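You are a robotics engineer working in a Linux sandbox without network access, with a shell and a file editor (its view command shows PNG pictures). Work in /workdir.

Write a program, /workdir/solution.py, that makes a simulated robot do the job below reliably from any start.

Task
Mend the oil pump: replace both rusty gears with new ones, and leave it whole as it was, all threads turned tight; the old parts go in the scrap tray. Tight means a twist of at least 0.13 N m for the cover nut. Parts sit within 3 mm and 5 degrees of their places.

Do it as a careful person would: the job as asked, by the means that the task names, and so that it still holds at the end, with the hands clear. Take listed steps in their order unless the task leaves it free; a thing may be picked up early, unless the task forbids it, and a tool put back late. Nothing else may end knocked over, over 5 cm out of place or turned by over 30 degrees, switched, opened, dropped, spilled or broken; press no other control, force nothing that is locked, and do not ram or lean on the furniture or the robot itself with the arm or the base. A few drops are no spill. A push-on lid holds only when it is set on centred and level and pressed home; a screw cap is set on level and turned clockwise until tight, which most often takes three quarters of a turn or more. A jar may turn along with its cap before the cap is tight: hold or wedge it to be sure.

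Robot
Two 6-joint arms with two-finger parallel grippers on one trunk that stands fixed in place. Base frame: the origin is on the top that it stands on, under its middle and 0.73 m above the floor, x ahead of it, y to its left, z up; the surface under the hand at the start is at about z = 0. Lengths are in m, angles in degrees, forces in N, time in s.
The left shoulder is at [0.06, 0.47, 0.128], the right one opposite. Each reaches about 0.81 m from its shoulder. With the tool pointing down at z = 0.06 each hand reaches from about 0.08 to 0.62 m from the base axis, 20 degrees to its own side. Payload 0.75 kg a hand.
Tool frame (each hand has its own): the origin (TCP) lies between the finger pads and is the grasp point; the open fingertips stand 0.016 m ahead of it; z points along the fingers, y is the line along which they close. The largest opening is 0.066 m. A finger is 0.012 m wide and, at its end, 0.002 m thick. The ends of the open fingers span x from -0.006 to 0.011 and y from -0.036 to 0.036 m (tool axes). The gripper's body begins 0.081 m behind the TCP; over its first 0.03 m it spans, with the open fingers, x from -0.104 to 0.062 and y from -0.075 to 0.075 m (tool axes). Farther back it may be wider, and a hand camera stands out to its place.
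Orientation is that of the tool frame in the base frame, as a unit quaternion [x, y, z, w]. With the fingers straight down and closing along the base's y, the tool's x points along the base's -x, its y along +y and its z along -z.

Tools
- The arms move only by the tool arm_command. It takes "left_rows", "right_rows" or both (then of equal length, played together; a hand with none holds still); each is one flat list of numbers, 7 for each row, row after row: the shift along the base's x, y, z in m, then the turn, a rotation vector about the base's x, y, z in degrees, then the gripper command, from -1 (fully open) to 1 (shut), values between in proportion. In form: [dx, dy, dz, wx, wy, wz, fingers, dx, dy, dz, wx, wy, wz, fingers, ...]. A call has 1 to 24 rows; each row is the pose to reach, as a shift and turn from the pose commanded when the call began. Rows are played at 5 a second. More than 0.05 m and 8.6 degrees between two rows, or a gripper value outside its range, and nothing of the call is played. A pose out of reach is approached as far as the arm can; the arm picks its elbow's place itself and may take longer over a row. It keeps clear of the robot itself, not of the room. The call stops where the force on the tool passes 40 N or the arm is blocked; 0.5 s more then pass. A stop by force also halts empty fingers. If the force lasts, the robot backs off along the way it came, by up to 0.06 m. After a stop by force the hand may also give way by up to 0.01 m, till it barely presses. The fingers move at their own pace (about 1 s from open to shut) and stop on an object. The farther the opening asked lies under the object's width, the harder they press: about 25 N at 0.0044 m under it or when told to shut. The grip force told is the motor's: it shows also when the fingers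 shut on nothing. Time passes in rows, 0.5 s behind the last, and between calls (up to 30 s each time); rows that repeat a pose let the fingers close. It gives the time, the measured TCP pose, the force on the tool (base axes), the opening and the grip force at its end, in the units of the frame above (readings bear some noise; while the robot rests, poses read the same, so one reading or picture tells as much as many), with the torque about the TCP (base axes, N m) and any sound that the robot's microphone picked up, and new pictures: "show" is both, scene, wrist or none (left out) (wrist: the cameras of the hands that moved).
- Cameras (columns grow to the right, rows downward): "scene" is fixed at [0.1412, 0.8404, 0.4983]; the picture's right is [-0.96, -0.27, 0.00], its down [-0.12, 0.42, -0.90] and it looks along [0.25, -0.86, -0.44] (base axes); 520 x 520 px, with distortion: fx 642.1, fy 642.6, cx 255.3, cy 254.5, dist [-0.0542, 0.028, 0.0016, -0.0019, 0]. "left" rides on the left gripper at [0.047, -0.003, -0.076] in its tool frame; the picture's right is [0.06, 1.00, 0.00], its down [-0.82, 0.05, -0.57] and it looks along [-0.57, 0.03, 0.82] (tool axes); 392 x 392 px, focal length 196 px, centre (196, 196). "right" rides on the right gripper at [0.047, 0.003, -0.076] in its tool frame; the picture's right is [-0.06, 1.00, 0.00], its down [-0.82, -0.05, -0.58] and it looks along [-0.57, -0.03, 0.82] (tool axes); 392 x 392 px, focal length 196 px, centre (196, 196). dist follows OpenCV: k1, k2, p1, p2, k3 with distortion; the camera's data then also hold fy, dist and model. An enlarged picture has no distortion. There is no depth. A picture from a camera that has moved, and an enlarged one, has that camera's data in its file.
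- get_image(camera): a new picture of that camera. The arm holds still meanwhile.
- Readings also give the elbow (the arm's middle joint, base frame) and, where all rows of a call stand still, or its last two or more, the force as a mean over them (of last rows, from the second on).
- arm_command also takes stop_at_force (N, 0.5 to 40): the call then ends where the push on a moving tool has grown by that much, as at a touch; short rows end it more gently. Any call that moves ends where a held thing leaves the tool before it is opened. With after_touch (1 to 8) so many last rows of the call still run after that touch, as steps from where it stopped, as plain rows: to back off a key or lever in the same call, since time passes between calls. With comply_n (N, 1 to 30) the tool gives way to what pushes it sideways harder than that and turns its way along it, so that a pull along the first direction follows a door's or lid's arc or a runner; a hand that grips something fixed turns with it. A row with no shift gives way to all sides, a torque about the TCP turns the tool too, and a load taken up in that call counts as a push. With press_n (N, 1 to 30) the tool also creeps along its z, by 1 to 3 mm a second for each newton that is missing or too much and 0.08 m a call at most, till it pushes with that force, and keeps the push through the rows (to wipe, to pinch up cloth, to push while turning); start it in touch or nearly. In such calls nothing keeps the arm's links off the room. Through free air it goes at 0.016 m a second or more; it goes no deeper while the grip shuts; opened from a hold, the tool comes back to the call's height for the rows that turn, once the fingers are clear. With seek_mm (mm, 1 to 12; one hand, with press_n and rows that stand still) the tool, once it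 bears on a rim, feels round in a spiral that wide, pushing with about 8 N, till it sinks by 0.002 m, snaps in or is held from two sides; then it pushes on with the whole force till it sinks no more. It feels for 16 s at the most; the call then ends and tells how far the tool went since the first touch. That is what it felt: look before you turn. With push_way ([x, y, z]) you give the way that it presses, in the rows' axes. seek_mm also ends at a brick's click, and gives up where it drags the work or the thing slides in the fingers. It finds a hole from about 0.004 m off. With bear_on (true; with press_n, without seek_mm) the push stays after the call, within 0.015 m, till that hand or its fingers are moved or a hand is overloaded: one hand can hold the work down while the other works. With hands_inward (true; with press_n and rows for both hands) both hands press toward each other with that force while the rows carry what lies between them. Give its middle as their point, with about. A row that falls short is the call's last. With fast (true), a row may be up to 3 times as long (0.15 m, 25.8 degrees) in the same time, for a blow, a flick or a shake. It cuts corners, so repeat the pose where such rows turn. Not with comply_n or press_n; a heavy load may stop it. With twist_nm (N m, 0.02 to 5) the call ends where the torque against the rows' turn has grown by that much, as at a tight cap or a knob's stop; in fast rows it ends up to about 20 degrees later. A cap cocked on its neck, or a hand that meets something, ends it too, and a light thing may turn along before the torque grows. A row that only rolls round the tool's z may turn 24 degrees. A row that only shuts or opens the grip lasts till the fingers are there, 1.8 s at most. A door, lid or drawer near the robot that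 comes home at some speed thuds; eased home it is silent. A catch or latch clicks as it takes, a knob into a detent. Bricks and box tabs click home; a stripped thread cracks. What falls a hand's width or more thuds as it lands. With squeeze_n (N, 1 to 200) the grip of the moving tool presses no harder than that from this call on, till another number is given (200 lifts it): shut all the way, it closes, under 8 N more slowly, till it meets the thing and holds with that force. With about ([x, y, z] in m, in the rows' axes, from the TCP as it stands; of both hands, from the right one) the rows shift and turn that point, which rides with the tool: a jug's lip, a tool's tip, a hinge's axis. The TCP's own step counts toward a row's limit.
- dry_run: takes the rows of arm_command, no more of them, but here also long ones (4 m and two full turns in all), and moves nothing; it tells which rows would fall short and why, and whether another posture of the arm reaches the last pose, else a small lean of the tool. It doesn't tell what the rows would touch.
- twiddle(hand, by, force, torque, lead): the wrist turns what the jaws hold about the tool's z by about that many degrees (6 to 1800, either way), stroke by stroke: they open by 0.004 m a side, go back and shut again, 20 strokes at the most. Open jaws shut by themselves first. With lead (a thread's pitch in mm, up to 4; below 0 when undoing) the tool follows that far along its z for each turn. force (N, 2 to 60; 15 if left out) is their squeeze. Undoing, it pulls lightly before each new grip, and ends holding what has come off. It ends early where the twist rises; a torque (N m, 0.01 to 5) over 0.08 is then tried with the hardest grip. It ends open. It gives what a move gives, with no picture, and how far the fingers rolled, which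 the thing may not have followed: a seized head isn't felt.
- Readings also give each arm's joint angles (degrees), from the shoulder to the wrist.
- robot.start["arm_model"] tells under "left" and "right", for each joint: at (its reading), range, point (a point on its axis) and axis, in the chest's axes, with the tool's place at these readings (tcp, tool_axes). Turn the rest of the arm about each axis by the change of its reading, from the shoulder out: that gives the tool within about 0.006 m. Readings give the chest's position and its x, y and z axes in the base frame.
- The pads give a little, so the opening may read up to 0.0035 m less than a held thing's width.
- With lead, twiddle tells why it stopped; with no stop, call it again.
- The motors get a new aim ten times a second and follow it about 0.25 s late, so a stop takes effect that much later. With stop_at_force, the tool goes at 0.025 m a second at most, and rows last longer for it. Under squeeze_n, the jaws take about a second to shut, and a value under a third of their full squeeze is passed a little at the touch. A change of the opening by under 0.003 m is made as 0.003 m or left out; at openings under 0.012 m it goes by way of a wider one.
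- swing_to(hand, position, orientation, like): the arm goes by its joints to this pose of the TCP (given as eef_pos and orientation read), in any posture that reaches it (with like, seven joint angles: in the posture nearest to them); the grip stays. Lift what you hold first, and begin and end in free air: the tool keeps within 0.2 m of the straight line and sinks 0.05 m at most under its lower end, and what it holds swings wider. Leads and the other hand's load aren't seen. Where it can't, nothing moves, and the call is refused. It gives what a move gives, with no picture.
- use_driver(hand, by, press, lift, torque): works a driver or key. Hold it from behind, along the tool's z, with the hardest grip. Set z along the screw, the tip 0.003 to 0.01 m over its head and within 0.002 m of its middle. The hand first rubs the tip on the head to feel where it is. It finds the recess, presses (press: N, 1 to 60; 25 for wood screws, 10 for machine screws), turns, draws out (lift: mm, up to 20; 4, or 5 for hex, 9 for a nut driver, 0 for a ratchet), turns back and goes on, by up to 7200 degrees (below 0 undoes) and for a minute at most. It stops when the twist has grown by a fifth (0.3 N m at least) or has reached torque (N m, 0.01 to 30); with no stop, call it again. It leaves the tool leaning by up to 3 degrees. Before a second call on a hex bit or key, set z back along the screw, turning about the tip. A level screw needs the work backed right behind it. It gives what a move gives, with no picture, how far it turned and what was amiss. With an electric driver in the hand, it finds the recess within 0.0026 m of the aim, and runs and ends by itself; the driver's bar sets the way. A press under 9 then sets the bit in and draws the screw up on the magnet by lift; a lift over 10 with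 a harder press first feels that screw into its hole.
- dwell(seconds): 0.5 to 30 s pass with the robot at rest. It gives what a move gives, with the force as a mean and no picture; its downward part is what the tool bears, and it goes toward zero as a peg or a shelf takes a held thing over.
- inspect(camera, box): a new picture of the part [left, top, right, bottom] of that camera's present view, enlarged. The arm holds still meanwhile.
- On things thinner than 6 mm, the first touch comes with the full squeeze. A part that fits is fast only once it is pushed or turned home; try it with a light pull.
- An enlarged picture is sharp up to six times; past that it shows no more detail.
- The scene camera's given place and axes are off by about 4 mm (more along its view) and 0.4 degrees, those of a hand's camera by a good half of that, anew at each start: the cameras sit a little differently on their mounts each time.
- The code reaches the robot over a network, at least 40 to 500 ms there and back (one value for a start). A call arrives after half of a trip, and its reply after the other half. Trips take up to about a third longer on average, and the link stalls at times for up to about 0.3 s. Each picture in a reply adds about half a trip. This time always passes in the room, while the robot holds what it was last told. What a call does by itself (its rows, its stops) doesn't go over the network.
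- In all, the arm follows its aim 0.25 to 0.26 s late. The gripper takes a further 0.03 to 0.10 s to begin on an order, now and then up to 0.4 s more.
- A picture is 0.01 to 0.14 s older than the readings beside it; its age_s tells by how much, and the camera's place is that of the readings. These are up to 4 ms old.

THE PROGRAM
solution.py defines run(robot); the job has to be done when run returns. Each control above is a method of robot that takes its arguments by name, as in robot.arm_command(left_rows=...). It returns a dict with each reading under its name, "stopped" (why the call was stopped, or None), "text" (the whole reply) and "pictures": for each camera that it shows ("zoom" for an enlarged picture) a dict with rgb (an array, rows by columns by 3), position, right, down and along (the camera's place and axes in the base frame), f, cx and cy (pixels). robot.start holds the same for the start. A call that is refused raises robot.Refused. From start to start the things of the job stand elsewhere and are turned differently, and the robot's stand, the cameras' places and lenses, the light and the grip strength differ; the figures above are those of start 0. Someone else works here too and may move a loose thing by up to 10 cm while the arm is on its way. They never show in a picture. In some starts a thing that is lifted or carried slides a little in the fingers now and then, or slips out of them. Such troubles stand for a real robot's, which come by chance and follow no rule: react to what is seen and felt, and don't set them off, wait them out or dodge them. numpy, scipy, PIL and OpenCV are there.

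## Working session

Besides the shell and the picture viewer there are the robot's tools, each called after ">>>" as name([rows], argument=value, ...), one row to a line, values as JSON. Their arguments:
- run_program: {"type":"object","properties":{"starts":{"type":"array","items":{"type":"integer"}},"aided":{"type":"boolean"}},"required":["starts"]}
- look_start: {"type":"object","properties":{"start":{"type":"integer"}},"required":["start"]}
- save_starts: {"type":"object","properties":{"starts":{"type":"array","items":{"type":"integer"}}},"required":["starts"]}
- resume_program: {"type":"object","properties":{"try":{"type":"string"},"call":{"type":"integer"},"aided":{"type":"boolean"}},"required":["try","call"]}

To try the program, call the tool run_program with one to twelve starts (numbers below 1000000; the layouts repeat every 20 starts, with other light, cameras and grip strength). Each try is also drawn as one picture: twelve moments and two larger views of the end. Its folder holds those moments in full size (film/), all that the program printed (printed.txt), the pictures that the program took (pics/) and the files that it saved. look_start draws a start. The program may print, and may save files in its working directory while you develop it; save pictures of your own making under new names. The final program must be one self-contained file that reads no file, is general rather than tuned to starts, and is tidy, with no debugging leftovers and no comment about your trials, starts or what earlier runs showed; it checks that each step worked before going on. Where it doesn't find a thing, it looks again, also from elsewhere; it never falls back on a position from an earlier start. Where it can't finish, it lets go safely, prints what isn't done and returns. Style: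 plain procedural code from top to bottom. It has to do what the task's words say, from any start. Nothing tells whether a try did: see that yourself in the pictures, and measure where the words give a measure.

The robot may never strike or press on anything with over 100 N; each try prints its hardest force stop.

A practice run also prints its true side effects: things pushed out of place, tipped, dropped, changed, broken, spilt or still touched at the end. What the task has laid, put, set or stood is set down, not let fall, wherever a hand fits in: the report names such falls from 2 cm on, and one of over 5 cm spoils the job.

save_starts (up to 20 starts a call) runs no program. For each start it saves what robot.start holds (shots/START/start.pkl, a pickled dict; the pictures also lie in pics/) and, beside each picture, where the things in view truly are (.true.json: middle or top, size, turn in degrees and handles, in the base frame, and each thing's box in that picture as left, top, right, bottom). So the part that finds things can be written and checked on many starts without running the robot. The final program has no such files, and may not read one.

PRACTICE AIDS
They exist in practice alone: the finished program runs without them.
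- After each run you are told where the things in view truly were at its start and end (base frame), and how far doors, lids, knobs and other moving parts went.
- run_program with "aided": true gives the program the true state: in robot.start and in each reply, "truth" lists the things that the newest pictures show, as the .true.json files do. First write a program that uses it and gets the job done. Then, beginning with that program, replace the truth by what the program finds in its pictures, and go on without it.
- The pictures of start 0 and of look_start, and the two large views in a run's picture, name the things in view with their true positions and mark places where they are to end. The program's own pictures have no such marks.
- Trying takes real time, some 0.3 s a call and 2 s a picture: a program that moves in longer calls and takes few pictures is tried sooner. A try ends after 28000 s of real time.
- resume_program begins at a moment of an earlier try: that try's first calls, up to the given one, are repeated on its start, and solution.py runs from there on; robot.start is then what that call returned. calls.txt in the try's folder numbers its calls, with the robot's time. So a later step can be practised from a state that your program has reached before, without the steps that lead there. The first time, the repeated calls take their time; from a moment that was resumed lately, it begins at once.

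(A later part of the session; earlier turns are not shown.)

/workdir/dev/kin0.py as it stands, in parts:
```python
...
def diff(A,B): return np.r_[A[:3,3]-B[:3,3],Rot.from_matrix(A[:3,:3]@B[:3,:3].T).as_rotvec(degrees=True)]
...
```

View /workdir/tmp/a.png

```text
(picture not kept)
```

```bash
cd /workdir/dev; cat > k6.py <<'EOF'
import pickle,numpy as np,cv2,glob,sys
from mont import *
np.set_printoptions(precision=2,suppress=True,linewidth=200)
rec=pickle.load(open(sys.argv[1],'rb'))
c=np.array([r[1][-1] for r in rec]);q=np.array([r[2] for r in rec]);q2=np.array([r[3] for r in rec]);t=np.arange(len(c))
q=(q+q2+(q-q2).mean(0))/2; q+=(c-q)[16:68].mean(0)
F=np.array([r[4] for r in rec]);M=np.array([r[5] for r in rec])
for i in range(14,68,1): print(i,(c-q)[i],np.diff(q,axis=0)[i-1],F[i],M[i])
EOF
python3 k6.py ../runs/007_start8/rec.pkl
```

```text
14 [ 0.08  0.52 -0.12 -0.09  0.13  0.25] [-0.04  0.49 -0.36  0.66  0.18 -0.23] [-3.  -7.3 -2. ] [ 0.17 -0.12  0.01]
15 [ 0.17  0.63 -0.18 -0.1   0.11  0.3 ] [-0.06 -0.   -0.02  0.05  0.07 -0.01] [-2.6 -7.8 -2.5] [ 0.21 -0.11  0.01]
16 [ 0.14  0.53 -0.11 -0.14  0.06  0.26] [0. 0. 0. 0. 0. 0.] [-2.5 -8.3 -1.4] [ 0.18 -0.16  0.01]
17 [ 0.11  0.43 -0.03 -0.17  0.02  0.22] [0. 0. 0. 0. 0. 0.] [-1.4 -5.9 -1. ] [-0.07  0.1  -0.01]
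18 [ 0.08  0.32  0.04 -0.2  -0.03  0.18] [0. 0. 0. 0. 0. 0.] [-1.3 -3.7 -1.7] [ 0.07  0.02 -0.03]
19 [ 0.06  0.22  0.12 -0.24 -0.07  0.08] [-0.01  0.   -0.01  0.    0.    0.07] [-0.5 -1.2 -1. ] [ 0.06  0.03 -0.02]
20 [ 0.04  0.11  0.2  -0.27 -0.12  0.05] [-0.01  0.   -0.   -0.    0.   -0.01] [-0.7 -0.9 -0.6] [ 0.02  0.06 -0.04]
21 [ 0.01  0.01  0.28 -0.31 -0.16  0.01] [0. 0. 0. 0. 0. 0.] [ 0.4 -0.2 -0.8] [ 0.18  0.01 -0.1 ]
22 [-0.02 -0.1   0.29 -0.07  0.02  0.07] [ 0.    0.01  0.06 -0.27 -0.23 -0.1 ] [1.5 6.5 2.3] [-0.2   0.08  0.  ]
23 [-0.03 -0.18  0.23 -0.14 -0.01  0.06] [-0.02 -0.03  0.14  0.04 -0.02 -0.03] [2.2 7.5 1. ] [-0.18  0.12 -0.03]
24 [-0.06 -0.28  0.31 -0.17 -0.06 -0.03] [-0.    0.   -0.    0.    0.    0.05] [ 1.2  3.4 -0.8] [ 0.08  0.1  -0.04]
25 [-0.09 -0.39  0.38 -0.21 -0.1  -0.07] [0. 0. 0. 0. 0. 0.] [1.  3.7 0.2] [ 0.07  0.05 -0.02]
26 [-0.01 -0.51  0.46 -0.24 -0.13 -0.14] [-0.1   0.03 -0.01 -0.   -0.02  0.03] [ 1.3  3.3 -1.8] [ 0.22  0.03 -0.04]
27 [-0.04 -0.62  0.54 -0.27 -0.17 -0.18] [0. 0. 0. 0. 0. 0.] [ 0.4  4.9 -1.3] [ 0.19  0.03 -0.03]
28 [ 0.02 -0.72  0.62 -0.31 -0.22 -0.13] [-0.09  0.   -0.01 -0.    0.   -0.09] [-0.1  3.8 -1.2] [ 0.21  0.01 -0.02]
29 [-0.01 -0.82  0.69 -0.34 -0.26 -0.17] [0. 0. 0. 0. 0. 0.] [ 1.6  7.9 -1. ] [ 0.14  0.07 -0.02]
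30 [-0.06 -0.81  0.43  0.12 -0.09 -0.35] [ 0.02 -0.11  0.34 -0.5  -0.22  0.15] [2.5 8.2 0.2] [-0.08  0.04 -0.02]
31 [-0.11 -0.92  0.51  0.09 -0.14 -0.41] [ 0.02  0.   -0.01  0.    0.    0.02] [ 2.   8.3 -0.6] [ 0.01 -0.05  0.02]
32 [ 0.02 -0.94  0.48 -0.03 -0.17 -0.22] [-0.16 -0.08  0.11  0.08 -0.01 -0.23] [ 2.8  9.5 -0.8] [-0.02 -0.09  0.02]
33 [-0.   -0.98  0.49 -0.07 -0.13 -0.17] [-0.01 -0.06  0.07  0.01 -0.09 -0.09] [ 1.9  7.4 -1.5] [ 0.18 -0.13  0.01]
34 [-0.06 -0.52  0.17  0.05 -0.01 -0.26] [ 0.02 -0.56  0.39 -0.16 -0.17  0.05] [3.7 9.8 0.6] [-0.19  0.17  0.  ]
35 [-0.08 -0.62  0.24  0.02 -0.04 -0.3 ] [-0.    0.    0.01 -0.   -0.01  0.  ] [3.6 9.6 0.8] [-0.18  0.17 -0.05]
36 [-0.12 -0.64  0.32 -0.01 -0.12 -0.34] [ 0.   -0.08 -0.    0.    0.04  0.  ] [3.1 9.2 1.1] [-0.09  0.11 -0.04]
37 [-0.13 -0.71  0.38 -0.09 -0.15 -0.35] [-0.02 -0.03  0.02  0.05 -0.02 -0.03] [ 2.9  9.3 -0.3] [-0.07  0.12 -0.01]
38 [-0.16 -0.82  0.45 -0.13 -0.19 -0.39] [0. 0. 0. 0. 0. 0.] [2.9 9.2 0.6] [-0.05  0.11 -0.02]
39 [-0.18 -0.83  0.47 -0.16 -0.27 -0.42] [-0.01 -0.09  0.05 -0.    0.03 -0.01] [ 1.8  9.4 -0.8] [-0.02  0.08 -0.03]
40 [-0.14 -0.69  0.3  -0.18  0.05  0.01] [-0.07 -0.24  0.25 -0.02 -0.37 -0.47] [ 2.8 11.   0.2] [-0.21  0.15 -0.04]
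41 [-0.18 -0.62  0.2  -0.21 -0.   -0.03] [ 0.01 -0.18  0.17 -0.    0.01  0.01] [ 2.3 10.2  0.9] [-0.13  0.14 -0.03]
42 [-0.07 -0.52  0.12 -0.18  0.11  0.08] [-0.08  0.01  0.01  0.   -0.07 -0.08] [2.7 9.7 0.6] [-0.23  0.1  -0.05]
43 [-0.04 -0.42  0.04 -0.14  0.15  0.12] [0. 0. 0. 0. 0. 0.] [2.  7.8 0.4] [-0.16  0.14 -0.04]
44 [-0.01 -0.32 -0.03 -0.11  0.2   0.16] [0. 0. 0. 0. 0. 0.] [1.9 7.7 0.3] [-0.21  0.14  0.01]
45 [-0.03 -0.22 -0.1  -0.06 -0.07  0.19] [ 0.05  0.01 -0.01 -0.02  0.31  0.01] [-0.1 -2.6 -3.5] [ 0.18 -0.04  0.01]
46 [-0.01 -0.11 -0.19 -0.02 -0.02  0.23] [ 0.   -0.01  0.02  0.   -0.    0.  ] [-1.  -3.7 -3.2] [ 0.26  0.02 -0.01]
47 [ 0.02  0.   -0.27  0.01  0.03  0.27] [-0.   -0.01  0.01 -0.   -0.   -0.  ] [-0.9 -3.2 -3.8] [ 0.24 -0.03  0.  ]
48 [ 0.03  0.11 -0.25  0.04  0.04  0.33] [ 0.02 -0.01 -0.1   0.01  0.03 -0.03] [-1.  -3.8 -1.9] [ 0.27 -0.03 -0.02]
49 [ 0.06  0.22 -0.32  0.07  0.08  0.37] [0. 0. 0. 0. 0. 0.] [-1.1 -4.1 -3.1] [0.22 0.01 0.02]
50 [ 0.01  0.3  -0.28  0.1   0.08  0.34] [ 0.07  0.02 -0.12  0.    0.05  0.07] [-1.  -4.7 -3.4] [ 0.18  0.02 -0.01]
51 [-0.07  0.4  -0.41  0.14  0.13  0.27] [ 0.11 -0.    0.06  0.   -0.01  0.11] [ 0.2 -2.1 -1.8] [ 0.02  0.07 -0.02]
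52 [-0.04  0.51 -0.4   0.17  0.09 -0.2 ] [ 0.01 -0.   -0.09  0.    0.09  0.51] [-1.1 -6.1 -1.6] [ 0.15  0.   -0.03]
53 [-0.03  0.61 -0.42  0.2   0.13 -0.18] [ 0.02  0.   -0.06  0.    0.01  0.02] [-1.4 -4.2 -2.1] [0.13 0.05 0.  ]
54 [-0.08  0.72 -0.56  0.24  0.18 -0.22] [ 0.08 -0.01  0.07  0.   -0.01  0.08] [-1.7 -6.9 -1.1] [-0.02  0.05 -0.05]
55 [-0.08  0.62 -0.26  0.28 -0.07 -0.21] [ 0.03  0.2  -0.37 -0.01  0.3   0.03] [-1.5 -7.8 -2.5] [ 0.19 -0.12  0.  ]
56 [-0.02  0.61 -0.33  0.28 -0.02 -0.13] [-0.03  0.11 -0.01  0.04 -0.   -0.04] [-2.8 -7.8 -0.6] [ 0.09 -0.09  0.03]
57 [ 0.01  0.7  -0.39  0.31  0.02 -0.09] [ 0.    0.01 -0.01  0.    0.    0.  ] [-1.2 -7.2 -1.3] [ 0.06 -0.13  0.02]
58 [ 0.04  0.8  -0.47  0.34  0.06 -0.05] [0. 0. 0. 0. 0. 0.] [-2.9 -6.6 -1.4] [ 0.09 -0.09  0.01]
59 [ 0.06  0.79 -0.5   0.39  0.04 -0.02] [ 0.    0.11 -0.04 -0.01  0.06  0.01] [-1.7 -6.9 -0.1] [-0.07 -0.09  0.03]
60 [ 0.09  0.82 -0.62  0.42  0.16  0.01] [ 0.01  0.08  0.05  0.   -0.08  0.01] [-1.7 -7.3 -0.7] [-0.1  -0.02 -0.01]
61 [ 0.1   0.64 -0.41  0.09  0.19  0.12] [ 0.02  0.28 -0.28  0.37  0.02 -0.07] [-2.3 -6.3 -0.4] [ 0.05 -0.1   0.01]
62 [ 0.13  0.74 -0.49  0.12  0.24  0.16] [0. 0. 0. 0. 0. 0.] [-2.7 -5.2 -1.4] [ 0.09 -0.09  0.01]
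63 [ 0.16  0.84 -0.56  0.16  0.28  0.2 ] [0. 0. 0. 0. 0. 0.] [-3.2 -5.7 -1.4] [ 0.11 -0.1   0.04]
64 [ 0.21  0.79 -0.3   0.15  0.1   0.27] [-0.02  0.16 -0.34  0.04  0.23 -0.03] [-2.  -7.2 -1.8] [ 0.14 -0.15  0.05]
65 [ 0.24  0.83 -0.31  0.19  0.08  0.31] [-0.    0.06 -0.07 -0.    0.06 -0.  ] [-1.3 -5.5 -1.6] [-0.01 -0.07  0.01]
66 [ 0.15  0.84 -0.39  0.23  0.1   0.33] [ 0.12  0.1   0.01 -0.01  0.03  0.02] [-2.5 -7.2 -1.3] [ 0.06 -0.07  0.05]
67 [ 0.18  0.82 -0.39  0.26  0.2   0.36] [ 0.    0.13 -0.07  0.   -0.06  0.  ] [-1.1 -6.5 -1.2] [ 0.03 -0.11  0.06]
```

```bash
cd /workdir && ls -la . src dev && wc -l src/*.py dev/*.py
```

```text
.:
total 68
drwxr-xr-x  9 agent agent  4096 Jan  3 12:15 .
drwxr-xr-x 22 root  root   4096 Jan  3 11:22 ..
drwxr-xr-x  2 agent agent  4096 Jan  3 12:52 dev
drwxr-xr-x  2 agent agent  4096 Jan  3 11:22 pics
drwxr-xr-x 13 agent agent  4096 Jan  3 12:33 runs
drwxr-xr-x 22 agent agent  4096 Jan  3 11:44 shots
-rw-r--r--  1 agent agent 27836 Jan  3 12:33 solution.py
drwxr-xr-x  2 agent agent  4096 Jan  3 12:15 src
drwxr-xr-x  3 agent agent  4096 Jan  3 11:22 start0
drwxr-xr-x  2 agent agent  4096 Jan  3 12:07 tmp

dev:
total 104
drwxr-xr-x 2 agent agent 4096 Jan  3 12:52 .
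drwxr-xr-x 9 agent agent 4096 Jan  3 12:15 ..
-rw-r--r-- 1 agent agent 1278 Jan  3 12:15 dbg.py
-rw-r--r-- 1 agent agent 1173 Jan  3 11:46 e1.py
-rw-r--r-- 1 agent agent  873 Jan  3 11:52 e2.py
-rw-r--r-- 1 agent agent 1158 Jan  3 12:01 e3.py
-rw-r--r-- 1 agent agent 2065 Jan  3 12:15 e4.py
-rw-r--r-- 1 agent agent 1243 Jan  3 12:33 e5.py
-rw-r--r-- 1 agent agent 2053 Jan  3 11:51 f1.py
-rw-r--r-- 1 agent agent 2114 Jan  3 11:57 f2.py
-rw-r--r-- 1 agent agent  428 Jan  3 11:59 f3.py
-rw-r--r-- 1 agent agent 4328 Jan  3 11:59 f4.py
-rw-r--r-- 1 agent agent  870 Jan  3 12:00 k1.py
-rw-r--r-- 1 agent agent 2547 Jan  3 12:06 k2.py
-rw-r--r-- 1 agent agent 3135 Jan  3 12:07 k3.py
-rw-r--r-- 1 agent agent 1268 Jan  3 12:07 k4.py
-rw-r--r-- 1 agent agent  398 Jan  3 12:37 k5.py
-rw-r--r-- 1 agent agent  471 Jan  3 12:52 k6.py
-rw-r--r-- 1 agent agent 1168 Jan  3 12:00 kin0.py
-rw-r--r-- 1 agent agent 1463 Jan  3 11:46 lib0.py
-rwxr-xr-x 1 agent agent  137 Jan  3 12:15 mk.sh
-rw-r--r-- 1 agent agent 1648 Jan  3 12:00 mont.py
-rw-r--r-- 1 agent agent  335 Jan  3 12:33 setup.py
-rw-r--r-- 1 agent agent 7707 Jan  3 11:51 vis0.py

src:
total 44
drwxr-xr-x 2 agent agent 4096 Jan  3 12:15 .
drwxr-xr-x 9 agent agent 4096 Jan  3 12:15 ..
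-rw-r--r-- 1 agent agent 2902 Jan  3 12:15 10_base.py
-rw-r--r-- 1 agent agent 3513 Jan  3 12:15 20_shapes.py
-rw-r--r-- 1 agent agent 2160 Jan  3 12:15 30_models.py
-rw-r--r-- 1 agent agent 6156 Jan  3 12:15 40_fit.py
-rw-r--r-- 1 agent agent 8430 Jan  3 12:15 50_arm.py
-rw-r--r-- 1 agent agent 1819 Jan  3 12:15 60_look.py
  109 src/10_base.py
   91 src/20_shapes.py
   44 src/30_models.py
  130 src/40_fit.py
  193 src/50_arm.py
   40 src/60_look.py
   27 dev/dbg.py
   22 dev/e1.py
   17 dev/e2.py
   21 dev/e3.py
   39 dev/e4.py
   27 dev/e5.py
   31 dev/f1.py
   34 dev/f2.py
   10 dev/f3.py
   79 dev/f4.py
   14 dev/k1.py
   36 dev/k2.py
   48 dev/k3.py
   20 dev/k4.py
    6 dev/k5.py
    8 dev/k6.py
   24 dev/kin0.py
   34 dev/lib0.py
   27 dev/mont.py
    7 dev/setup.py
  141 dev/vis0.py
 1279 total
```

```bash
cd /workdir && cat src/10_base.py src/20_shapes.py src/30_models.py
```

```text
"""Mend the oil pump: take it apart, scrap the rusty gears, fit new ones and close it tight.

All work is done in the pump's own frame: origin on the table under its middle, x along
it, z up. The hand cameras fit edge models of the parts, and each fit of the pump also
corrects what the arm believes about its own pose. Lengths are in m, angles in degrees.
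"""
from types import SimpleNamespace

import cv2
import numpy as np
from numpy.linalg import inv, norm
from scipy.spatial import ConvexHull
from scipy.spatial.transform import Rotation

RAD = np.pi / 180

# Measures of the parts.
BODY_TOP = 0.052
COVER_HEIGHT = 0.014
COVER_TOP = BODY_TOP + COVER_HEIGHT
STUD_X = 0.049
STUD_TOP = 0.081
BORE_X = 0.0153
GEAR_SEAT = 0.012
GEAR_FACE = 0.040
GEAR_HEIGHT = 0.054
NUT_HEIGHT = 0.0115
TRAY_FLOOR = 0.004

# Measures of the robot.
OPEN = 0.066
TIP = 0.0163
FRICTION = np.array([0.13, 0.68, 0.5, 0.15, 0.23, 0.2])
TURNING_JOINTS = [0, 1, 3, 4, 5, 6]


class Stuck(Exception):
    """The job cannot be carried on."""


# ---------------------------------------------------------------- poses

def frame(shift=(0, 0, 0), turn=(0, 0, 0)):
    """Pose matrix from a shift and a rotation vector."""
    pose = np.eye(4)
    pose[:3, :3] = cv2.Rodrigues(np.asarray(turn, float) * RAD)[0]
    pose[:3, 3] = shift
    return pose


def flat(x, y, z=0.0, yaw=0.0):
    return frame((x, y, z), (0, 0, yaw))


def from_axes(origin, axes):
    pose = frame(origin)
    pose[:3, :3] = Rotation.from_matrix(np.transpose(axes)).as_matrix()
    return pose


def apply(pose, points):
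    return np.asarray(points, float) @ pose[:3, :3].T + pose[:3, 3]


def turn_of(pose):
    return Rotation.from_matrix(pose[:3, :3]).as_rotvec(degrees=True)


def twist_of(pose):
    return np.r_[pose[:3, 3], turn_of(pose)]


def gap(goal, pose):
    """Shift and turn, in the outer frame's axes, that take pose to goal."""
    return np.r_[goal[:3, 3] - pose[:3, 3], turn_of(goal[:3, :3] @ pose[:3, :3].T)]


def nudged(pose, shift, turn=(0, 0, 0)):
    """The pose shifted, and turned about its own origin, in the outer frame's axes."""
    moved = frame(turn=turn) @ pose
    moved[:3, 3] = pose[:3, 3] + shift
    return moved


def raised(pose, height):
    return nudged(pose, (0, 0, height))


def yaw_of(pose):
    return np.arctan2(pose[1, 0] - pose[0, 1], pose[0, 0] + pose[1, 1]) / RAD


def tilt_of(pose):
    return np.arccos(np.clip(pose[2, 2], -1, 1)) / RAD


def wrapped(angle, period=360):
    return (angle + period / 2) % period - period / 2


def hand_down(point, heading, lean=0.0):
    """Tool pose with its camera looking toward heading, the fingers leaning that way."""
    return flat(*point, heading) @ frame(turn=(0, 180 - lean, 0))


def spread(shift, turn):
    """Covariance of a pose from its standard deviations."""
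    return np.diag(np.r_[np.broadcast_to(shift, 3), np.broadcast_to(turn, 3)] ** 2)


# ---------------------------------------------------------------- shapes
# An edge sample is a row: point (3), tangent (3), kind. A solid is a stack of half spaces.

PLAIN, BLUE = 0, 1


def line(start, end, count, kind=PLAIN):
    start, end = np.array(start, float), np.array(end, float)
    steps = (np.arange(count)[:, None] + 0.5) / count
    tangent = (end - start) / norm(end - start)
    return np.c_[start + (end - start) * steps, np.tile([*tangent, kind], (count, 1))]


def circle(x, y, z, radius, count, kind=PLAIN):
    angle = (np.arange(count) + 0.5) * 2 * np.pi / count
    cos, sin, ones = np.cos(angle), np.sin(angle), np.ones(count)
    return np.c_[x + radius * cos, y + radius * sin, z * ones, -sin, cos, 0 * ones, kind * ones]


def outline(corners, z, pitch, kind=PLAIN):
    return np.vstack([line([*a, z], [*b, z], max(1, round(norm(b - a) / pitch)), kind)
                      for a, b in zip(corners, np.roll(corners, -1, 0))])


def ngon(x, y, radius, count=12, first=0.0):
    angle = (first + np.arange(count) * 360 / count) * RAD
    return np.c_[x + radius * np.cos(angle), y + radius * np.sin(angle)]


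def rectangle(half_x, half_y):
    return np.array([[1, 1], [-1, 1], [-1, -1], [1, -1]]) * [half_x, half_y]


def rounded(half_x, half_y, radius, facets):
    angle = (90 * np.arange(4)[:, None] + np.linspace(0, 90, facets + 1)) * RAD
    arcs = radius * np.stack([np.cos(angle), np.sin(angle)], -1)
    return (rectangle(half_x - radius, half_y - radius)[:, None] + arcs).reshape(-1, 2)


def prism(corners, low, high):
    sides = np.roll(corners, -1, 0) - corners
    normals = np.c_[sides[:, 1], -sides[:, 0]] / norm(sides, axis=1)[:, None]
    walls = np.c_[normals, np.zeros(len(normals)), -(normals * corners).sum(1)]
    return np.vstack([walls, [0, 0, 1, -high], [0, 0, -1, low]])


def hull(points):
    return np.unique(ConvexHull(points).equations.round(6), axis=0)


def placed(solids, pose):
    back = inv(pose)
    return [solid @ back for solid in solids]


def moved_edges(edges, pose):
    return np.c_[apply(pose, edges[:, :3]), edges[:, 3:6] @ pose[:3, :3].T, edges[:, 6]]


def faces(edges, eye):
    """Which samples of an anticlockwise outline lie on walls that face the eye."""
    return (np.c_[edges[:, 4], -edges[:, 3]] * (eye[:2] - edges[:, :2])).sum(1) > 0


def flanks(x, y, low, high, radius, eye, count):
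    """The two lines that bound an upright cylinder as seen from the eye."""
    toward = eye[:2] - (x, y)
    side = np.arccos(min(1, radius / norm(toward)))
    angles = np.arctan2(toward[1], toward[0]) + np.array([side, -side])
    feet = np.c_[x + radius * np.cos(angles), y + radius * np.sin(angles)]
    return np.vstack([line([*foot, low], [*foot, high], count) for foot in feet])


def hidden(points, eye, solids):
    """Which points have a solid between them and the eye."""
    result = np.zeros(len(points), bool)
    for solid in solids:
        near = points @ solid[:, :3].T + solid[:, 3] + 0.0004
        far = solid[:, :3] @ eye + solid[:, 3] + 0.0004
        crossing = near / (near - far + 1e-12)
        enter = np.where((near > 0) & (far <= 0), crossing, 0).max(1)
        leave = np.where((near <= 0) & (far > 0), crossing, 1).min(1)
        result |= (leave > enter) & ~((near > 0) & (far > 0)).any(1)
    return result


def room(points, solids):
    """How far, at least, each point is from the nearest solid."""
    return np.min([(points @ solid[:, :3].T + solid[:, 3]).max(-1) for solid in solids], axis=0)


# ---------------------------------------------------------------- models of the things

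BODY = rounded(0.0631, 0.0271, 0.020, 5)
PLATE = rectangle(0.0923, 0.0481)
BOLTS = rectangle(0.0823, 0.0382)
FINGER_LINES = np.array([[[7.31, 0.01, 16.43], [-1.63, -0.09, 16.2]],
                         [[-1.93, -0.11, 15.91], [-24.03, 6.07, -44.46]],
                         [[7.57, 2.36, 16.2], [15.9, 20.21, -25.0]],
                         [[1.32, 1.89, -1.8], [-10.47, 5.07, -34.51]]]) / 1000
FINGER_CORNERS = np.array([[8.5, -1, 17], [-3, -1, 17], [8.5, 3, 17], [-3, 3, 17],
                           [-31, 6, -60], [-31, 45, -60], [24, 45, -60], [24, 6, -60]]) / 1000


def finger_edges(width):
    edges = np.vstack([line(a + 0.12 * (b - a), b - 0.08 * (b - a), count)
                       for (a, b), count in zip(FINGER_LINES, (6, 30, 24, 12))])
    edges[:, 1] += width / 2
    return np.vstack([edges, edges * [1, -1, 1, 1, -1, 1, 1]])


def finger_solids(width):
    return [hull((FINGER_CORNERS + [0, width / 2, 0]) * [1, side, 1]) for side in (1, -1)]


PUMP_SOLIDS = [prism(BODY, 0, BODY_TOP)] + [prism(ngon(x, 0, 0.005), 0, STUD_TOP) for x in (STUD_X, -STUD_X)] + [prism(ngon(*b, 0.005), 0, 0.012) for b in BOLTS]
COVER_SOLIDS = [prism(BODY, 0, COVER_HEIGHT)]
NUT_SOLIDS = [prism(ngon(0, 0, 0.0098, 6, 30), 0, NUT_HEIGHT)]


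def pump_edges(eye):
    foot, rim = outline(PLATE, 0.0004, 0.0045, BLUE), outline(PLATE, 0.0052, 0.0045, BLUE)
    wall = outline(BODY, 0.0056, 0.004, BLUE)
    edges = np.vstack([foot[faces(foot, eye)], rim[~faces(rim, eye)], wall[faces(wall, eye)],
                       outline(BODY, BODY_TOP+.0005, 0.0035),
                       *[circle(*bolt, 0.0075, 0.00726, 16, BLUE) for bolt in BOLTS],
                       *[circle(x, 0, STUD_TOP, 0.0039, 16) for x in (STUD_X, -STUD_X)]])
    return edges[~hidden(edges[:, :3], eye, PUMP_SOLIDS)]

def closed_edges(eye):
    top=np.vstack([outline(BODY, COVER_TOP, 0.0035)]+[circle(x, 0, COVER_TOP, 0.00614, 16) for x in (BORE_X, -BORE_X)])
    edges=np.vstack([pump_edges(eye),top])
    return edges[~hidden(edges[:, :3], eye, placed(COVER_SOLIDS,flat(0,0,BODY_TOP)))]
```

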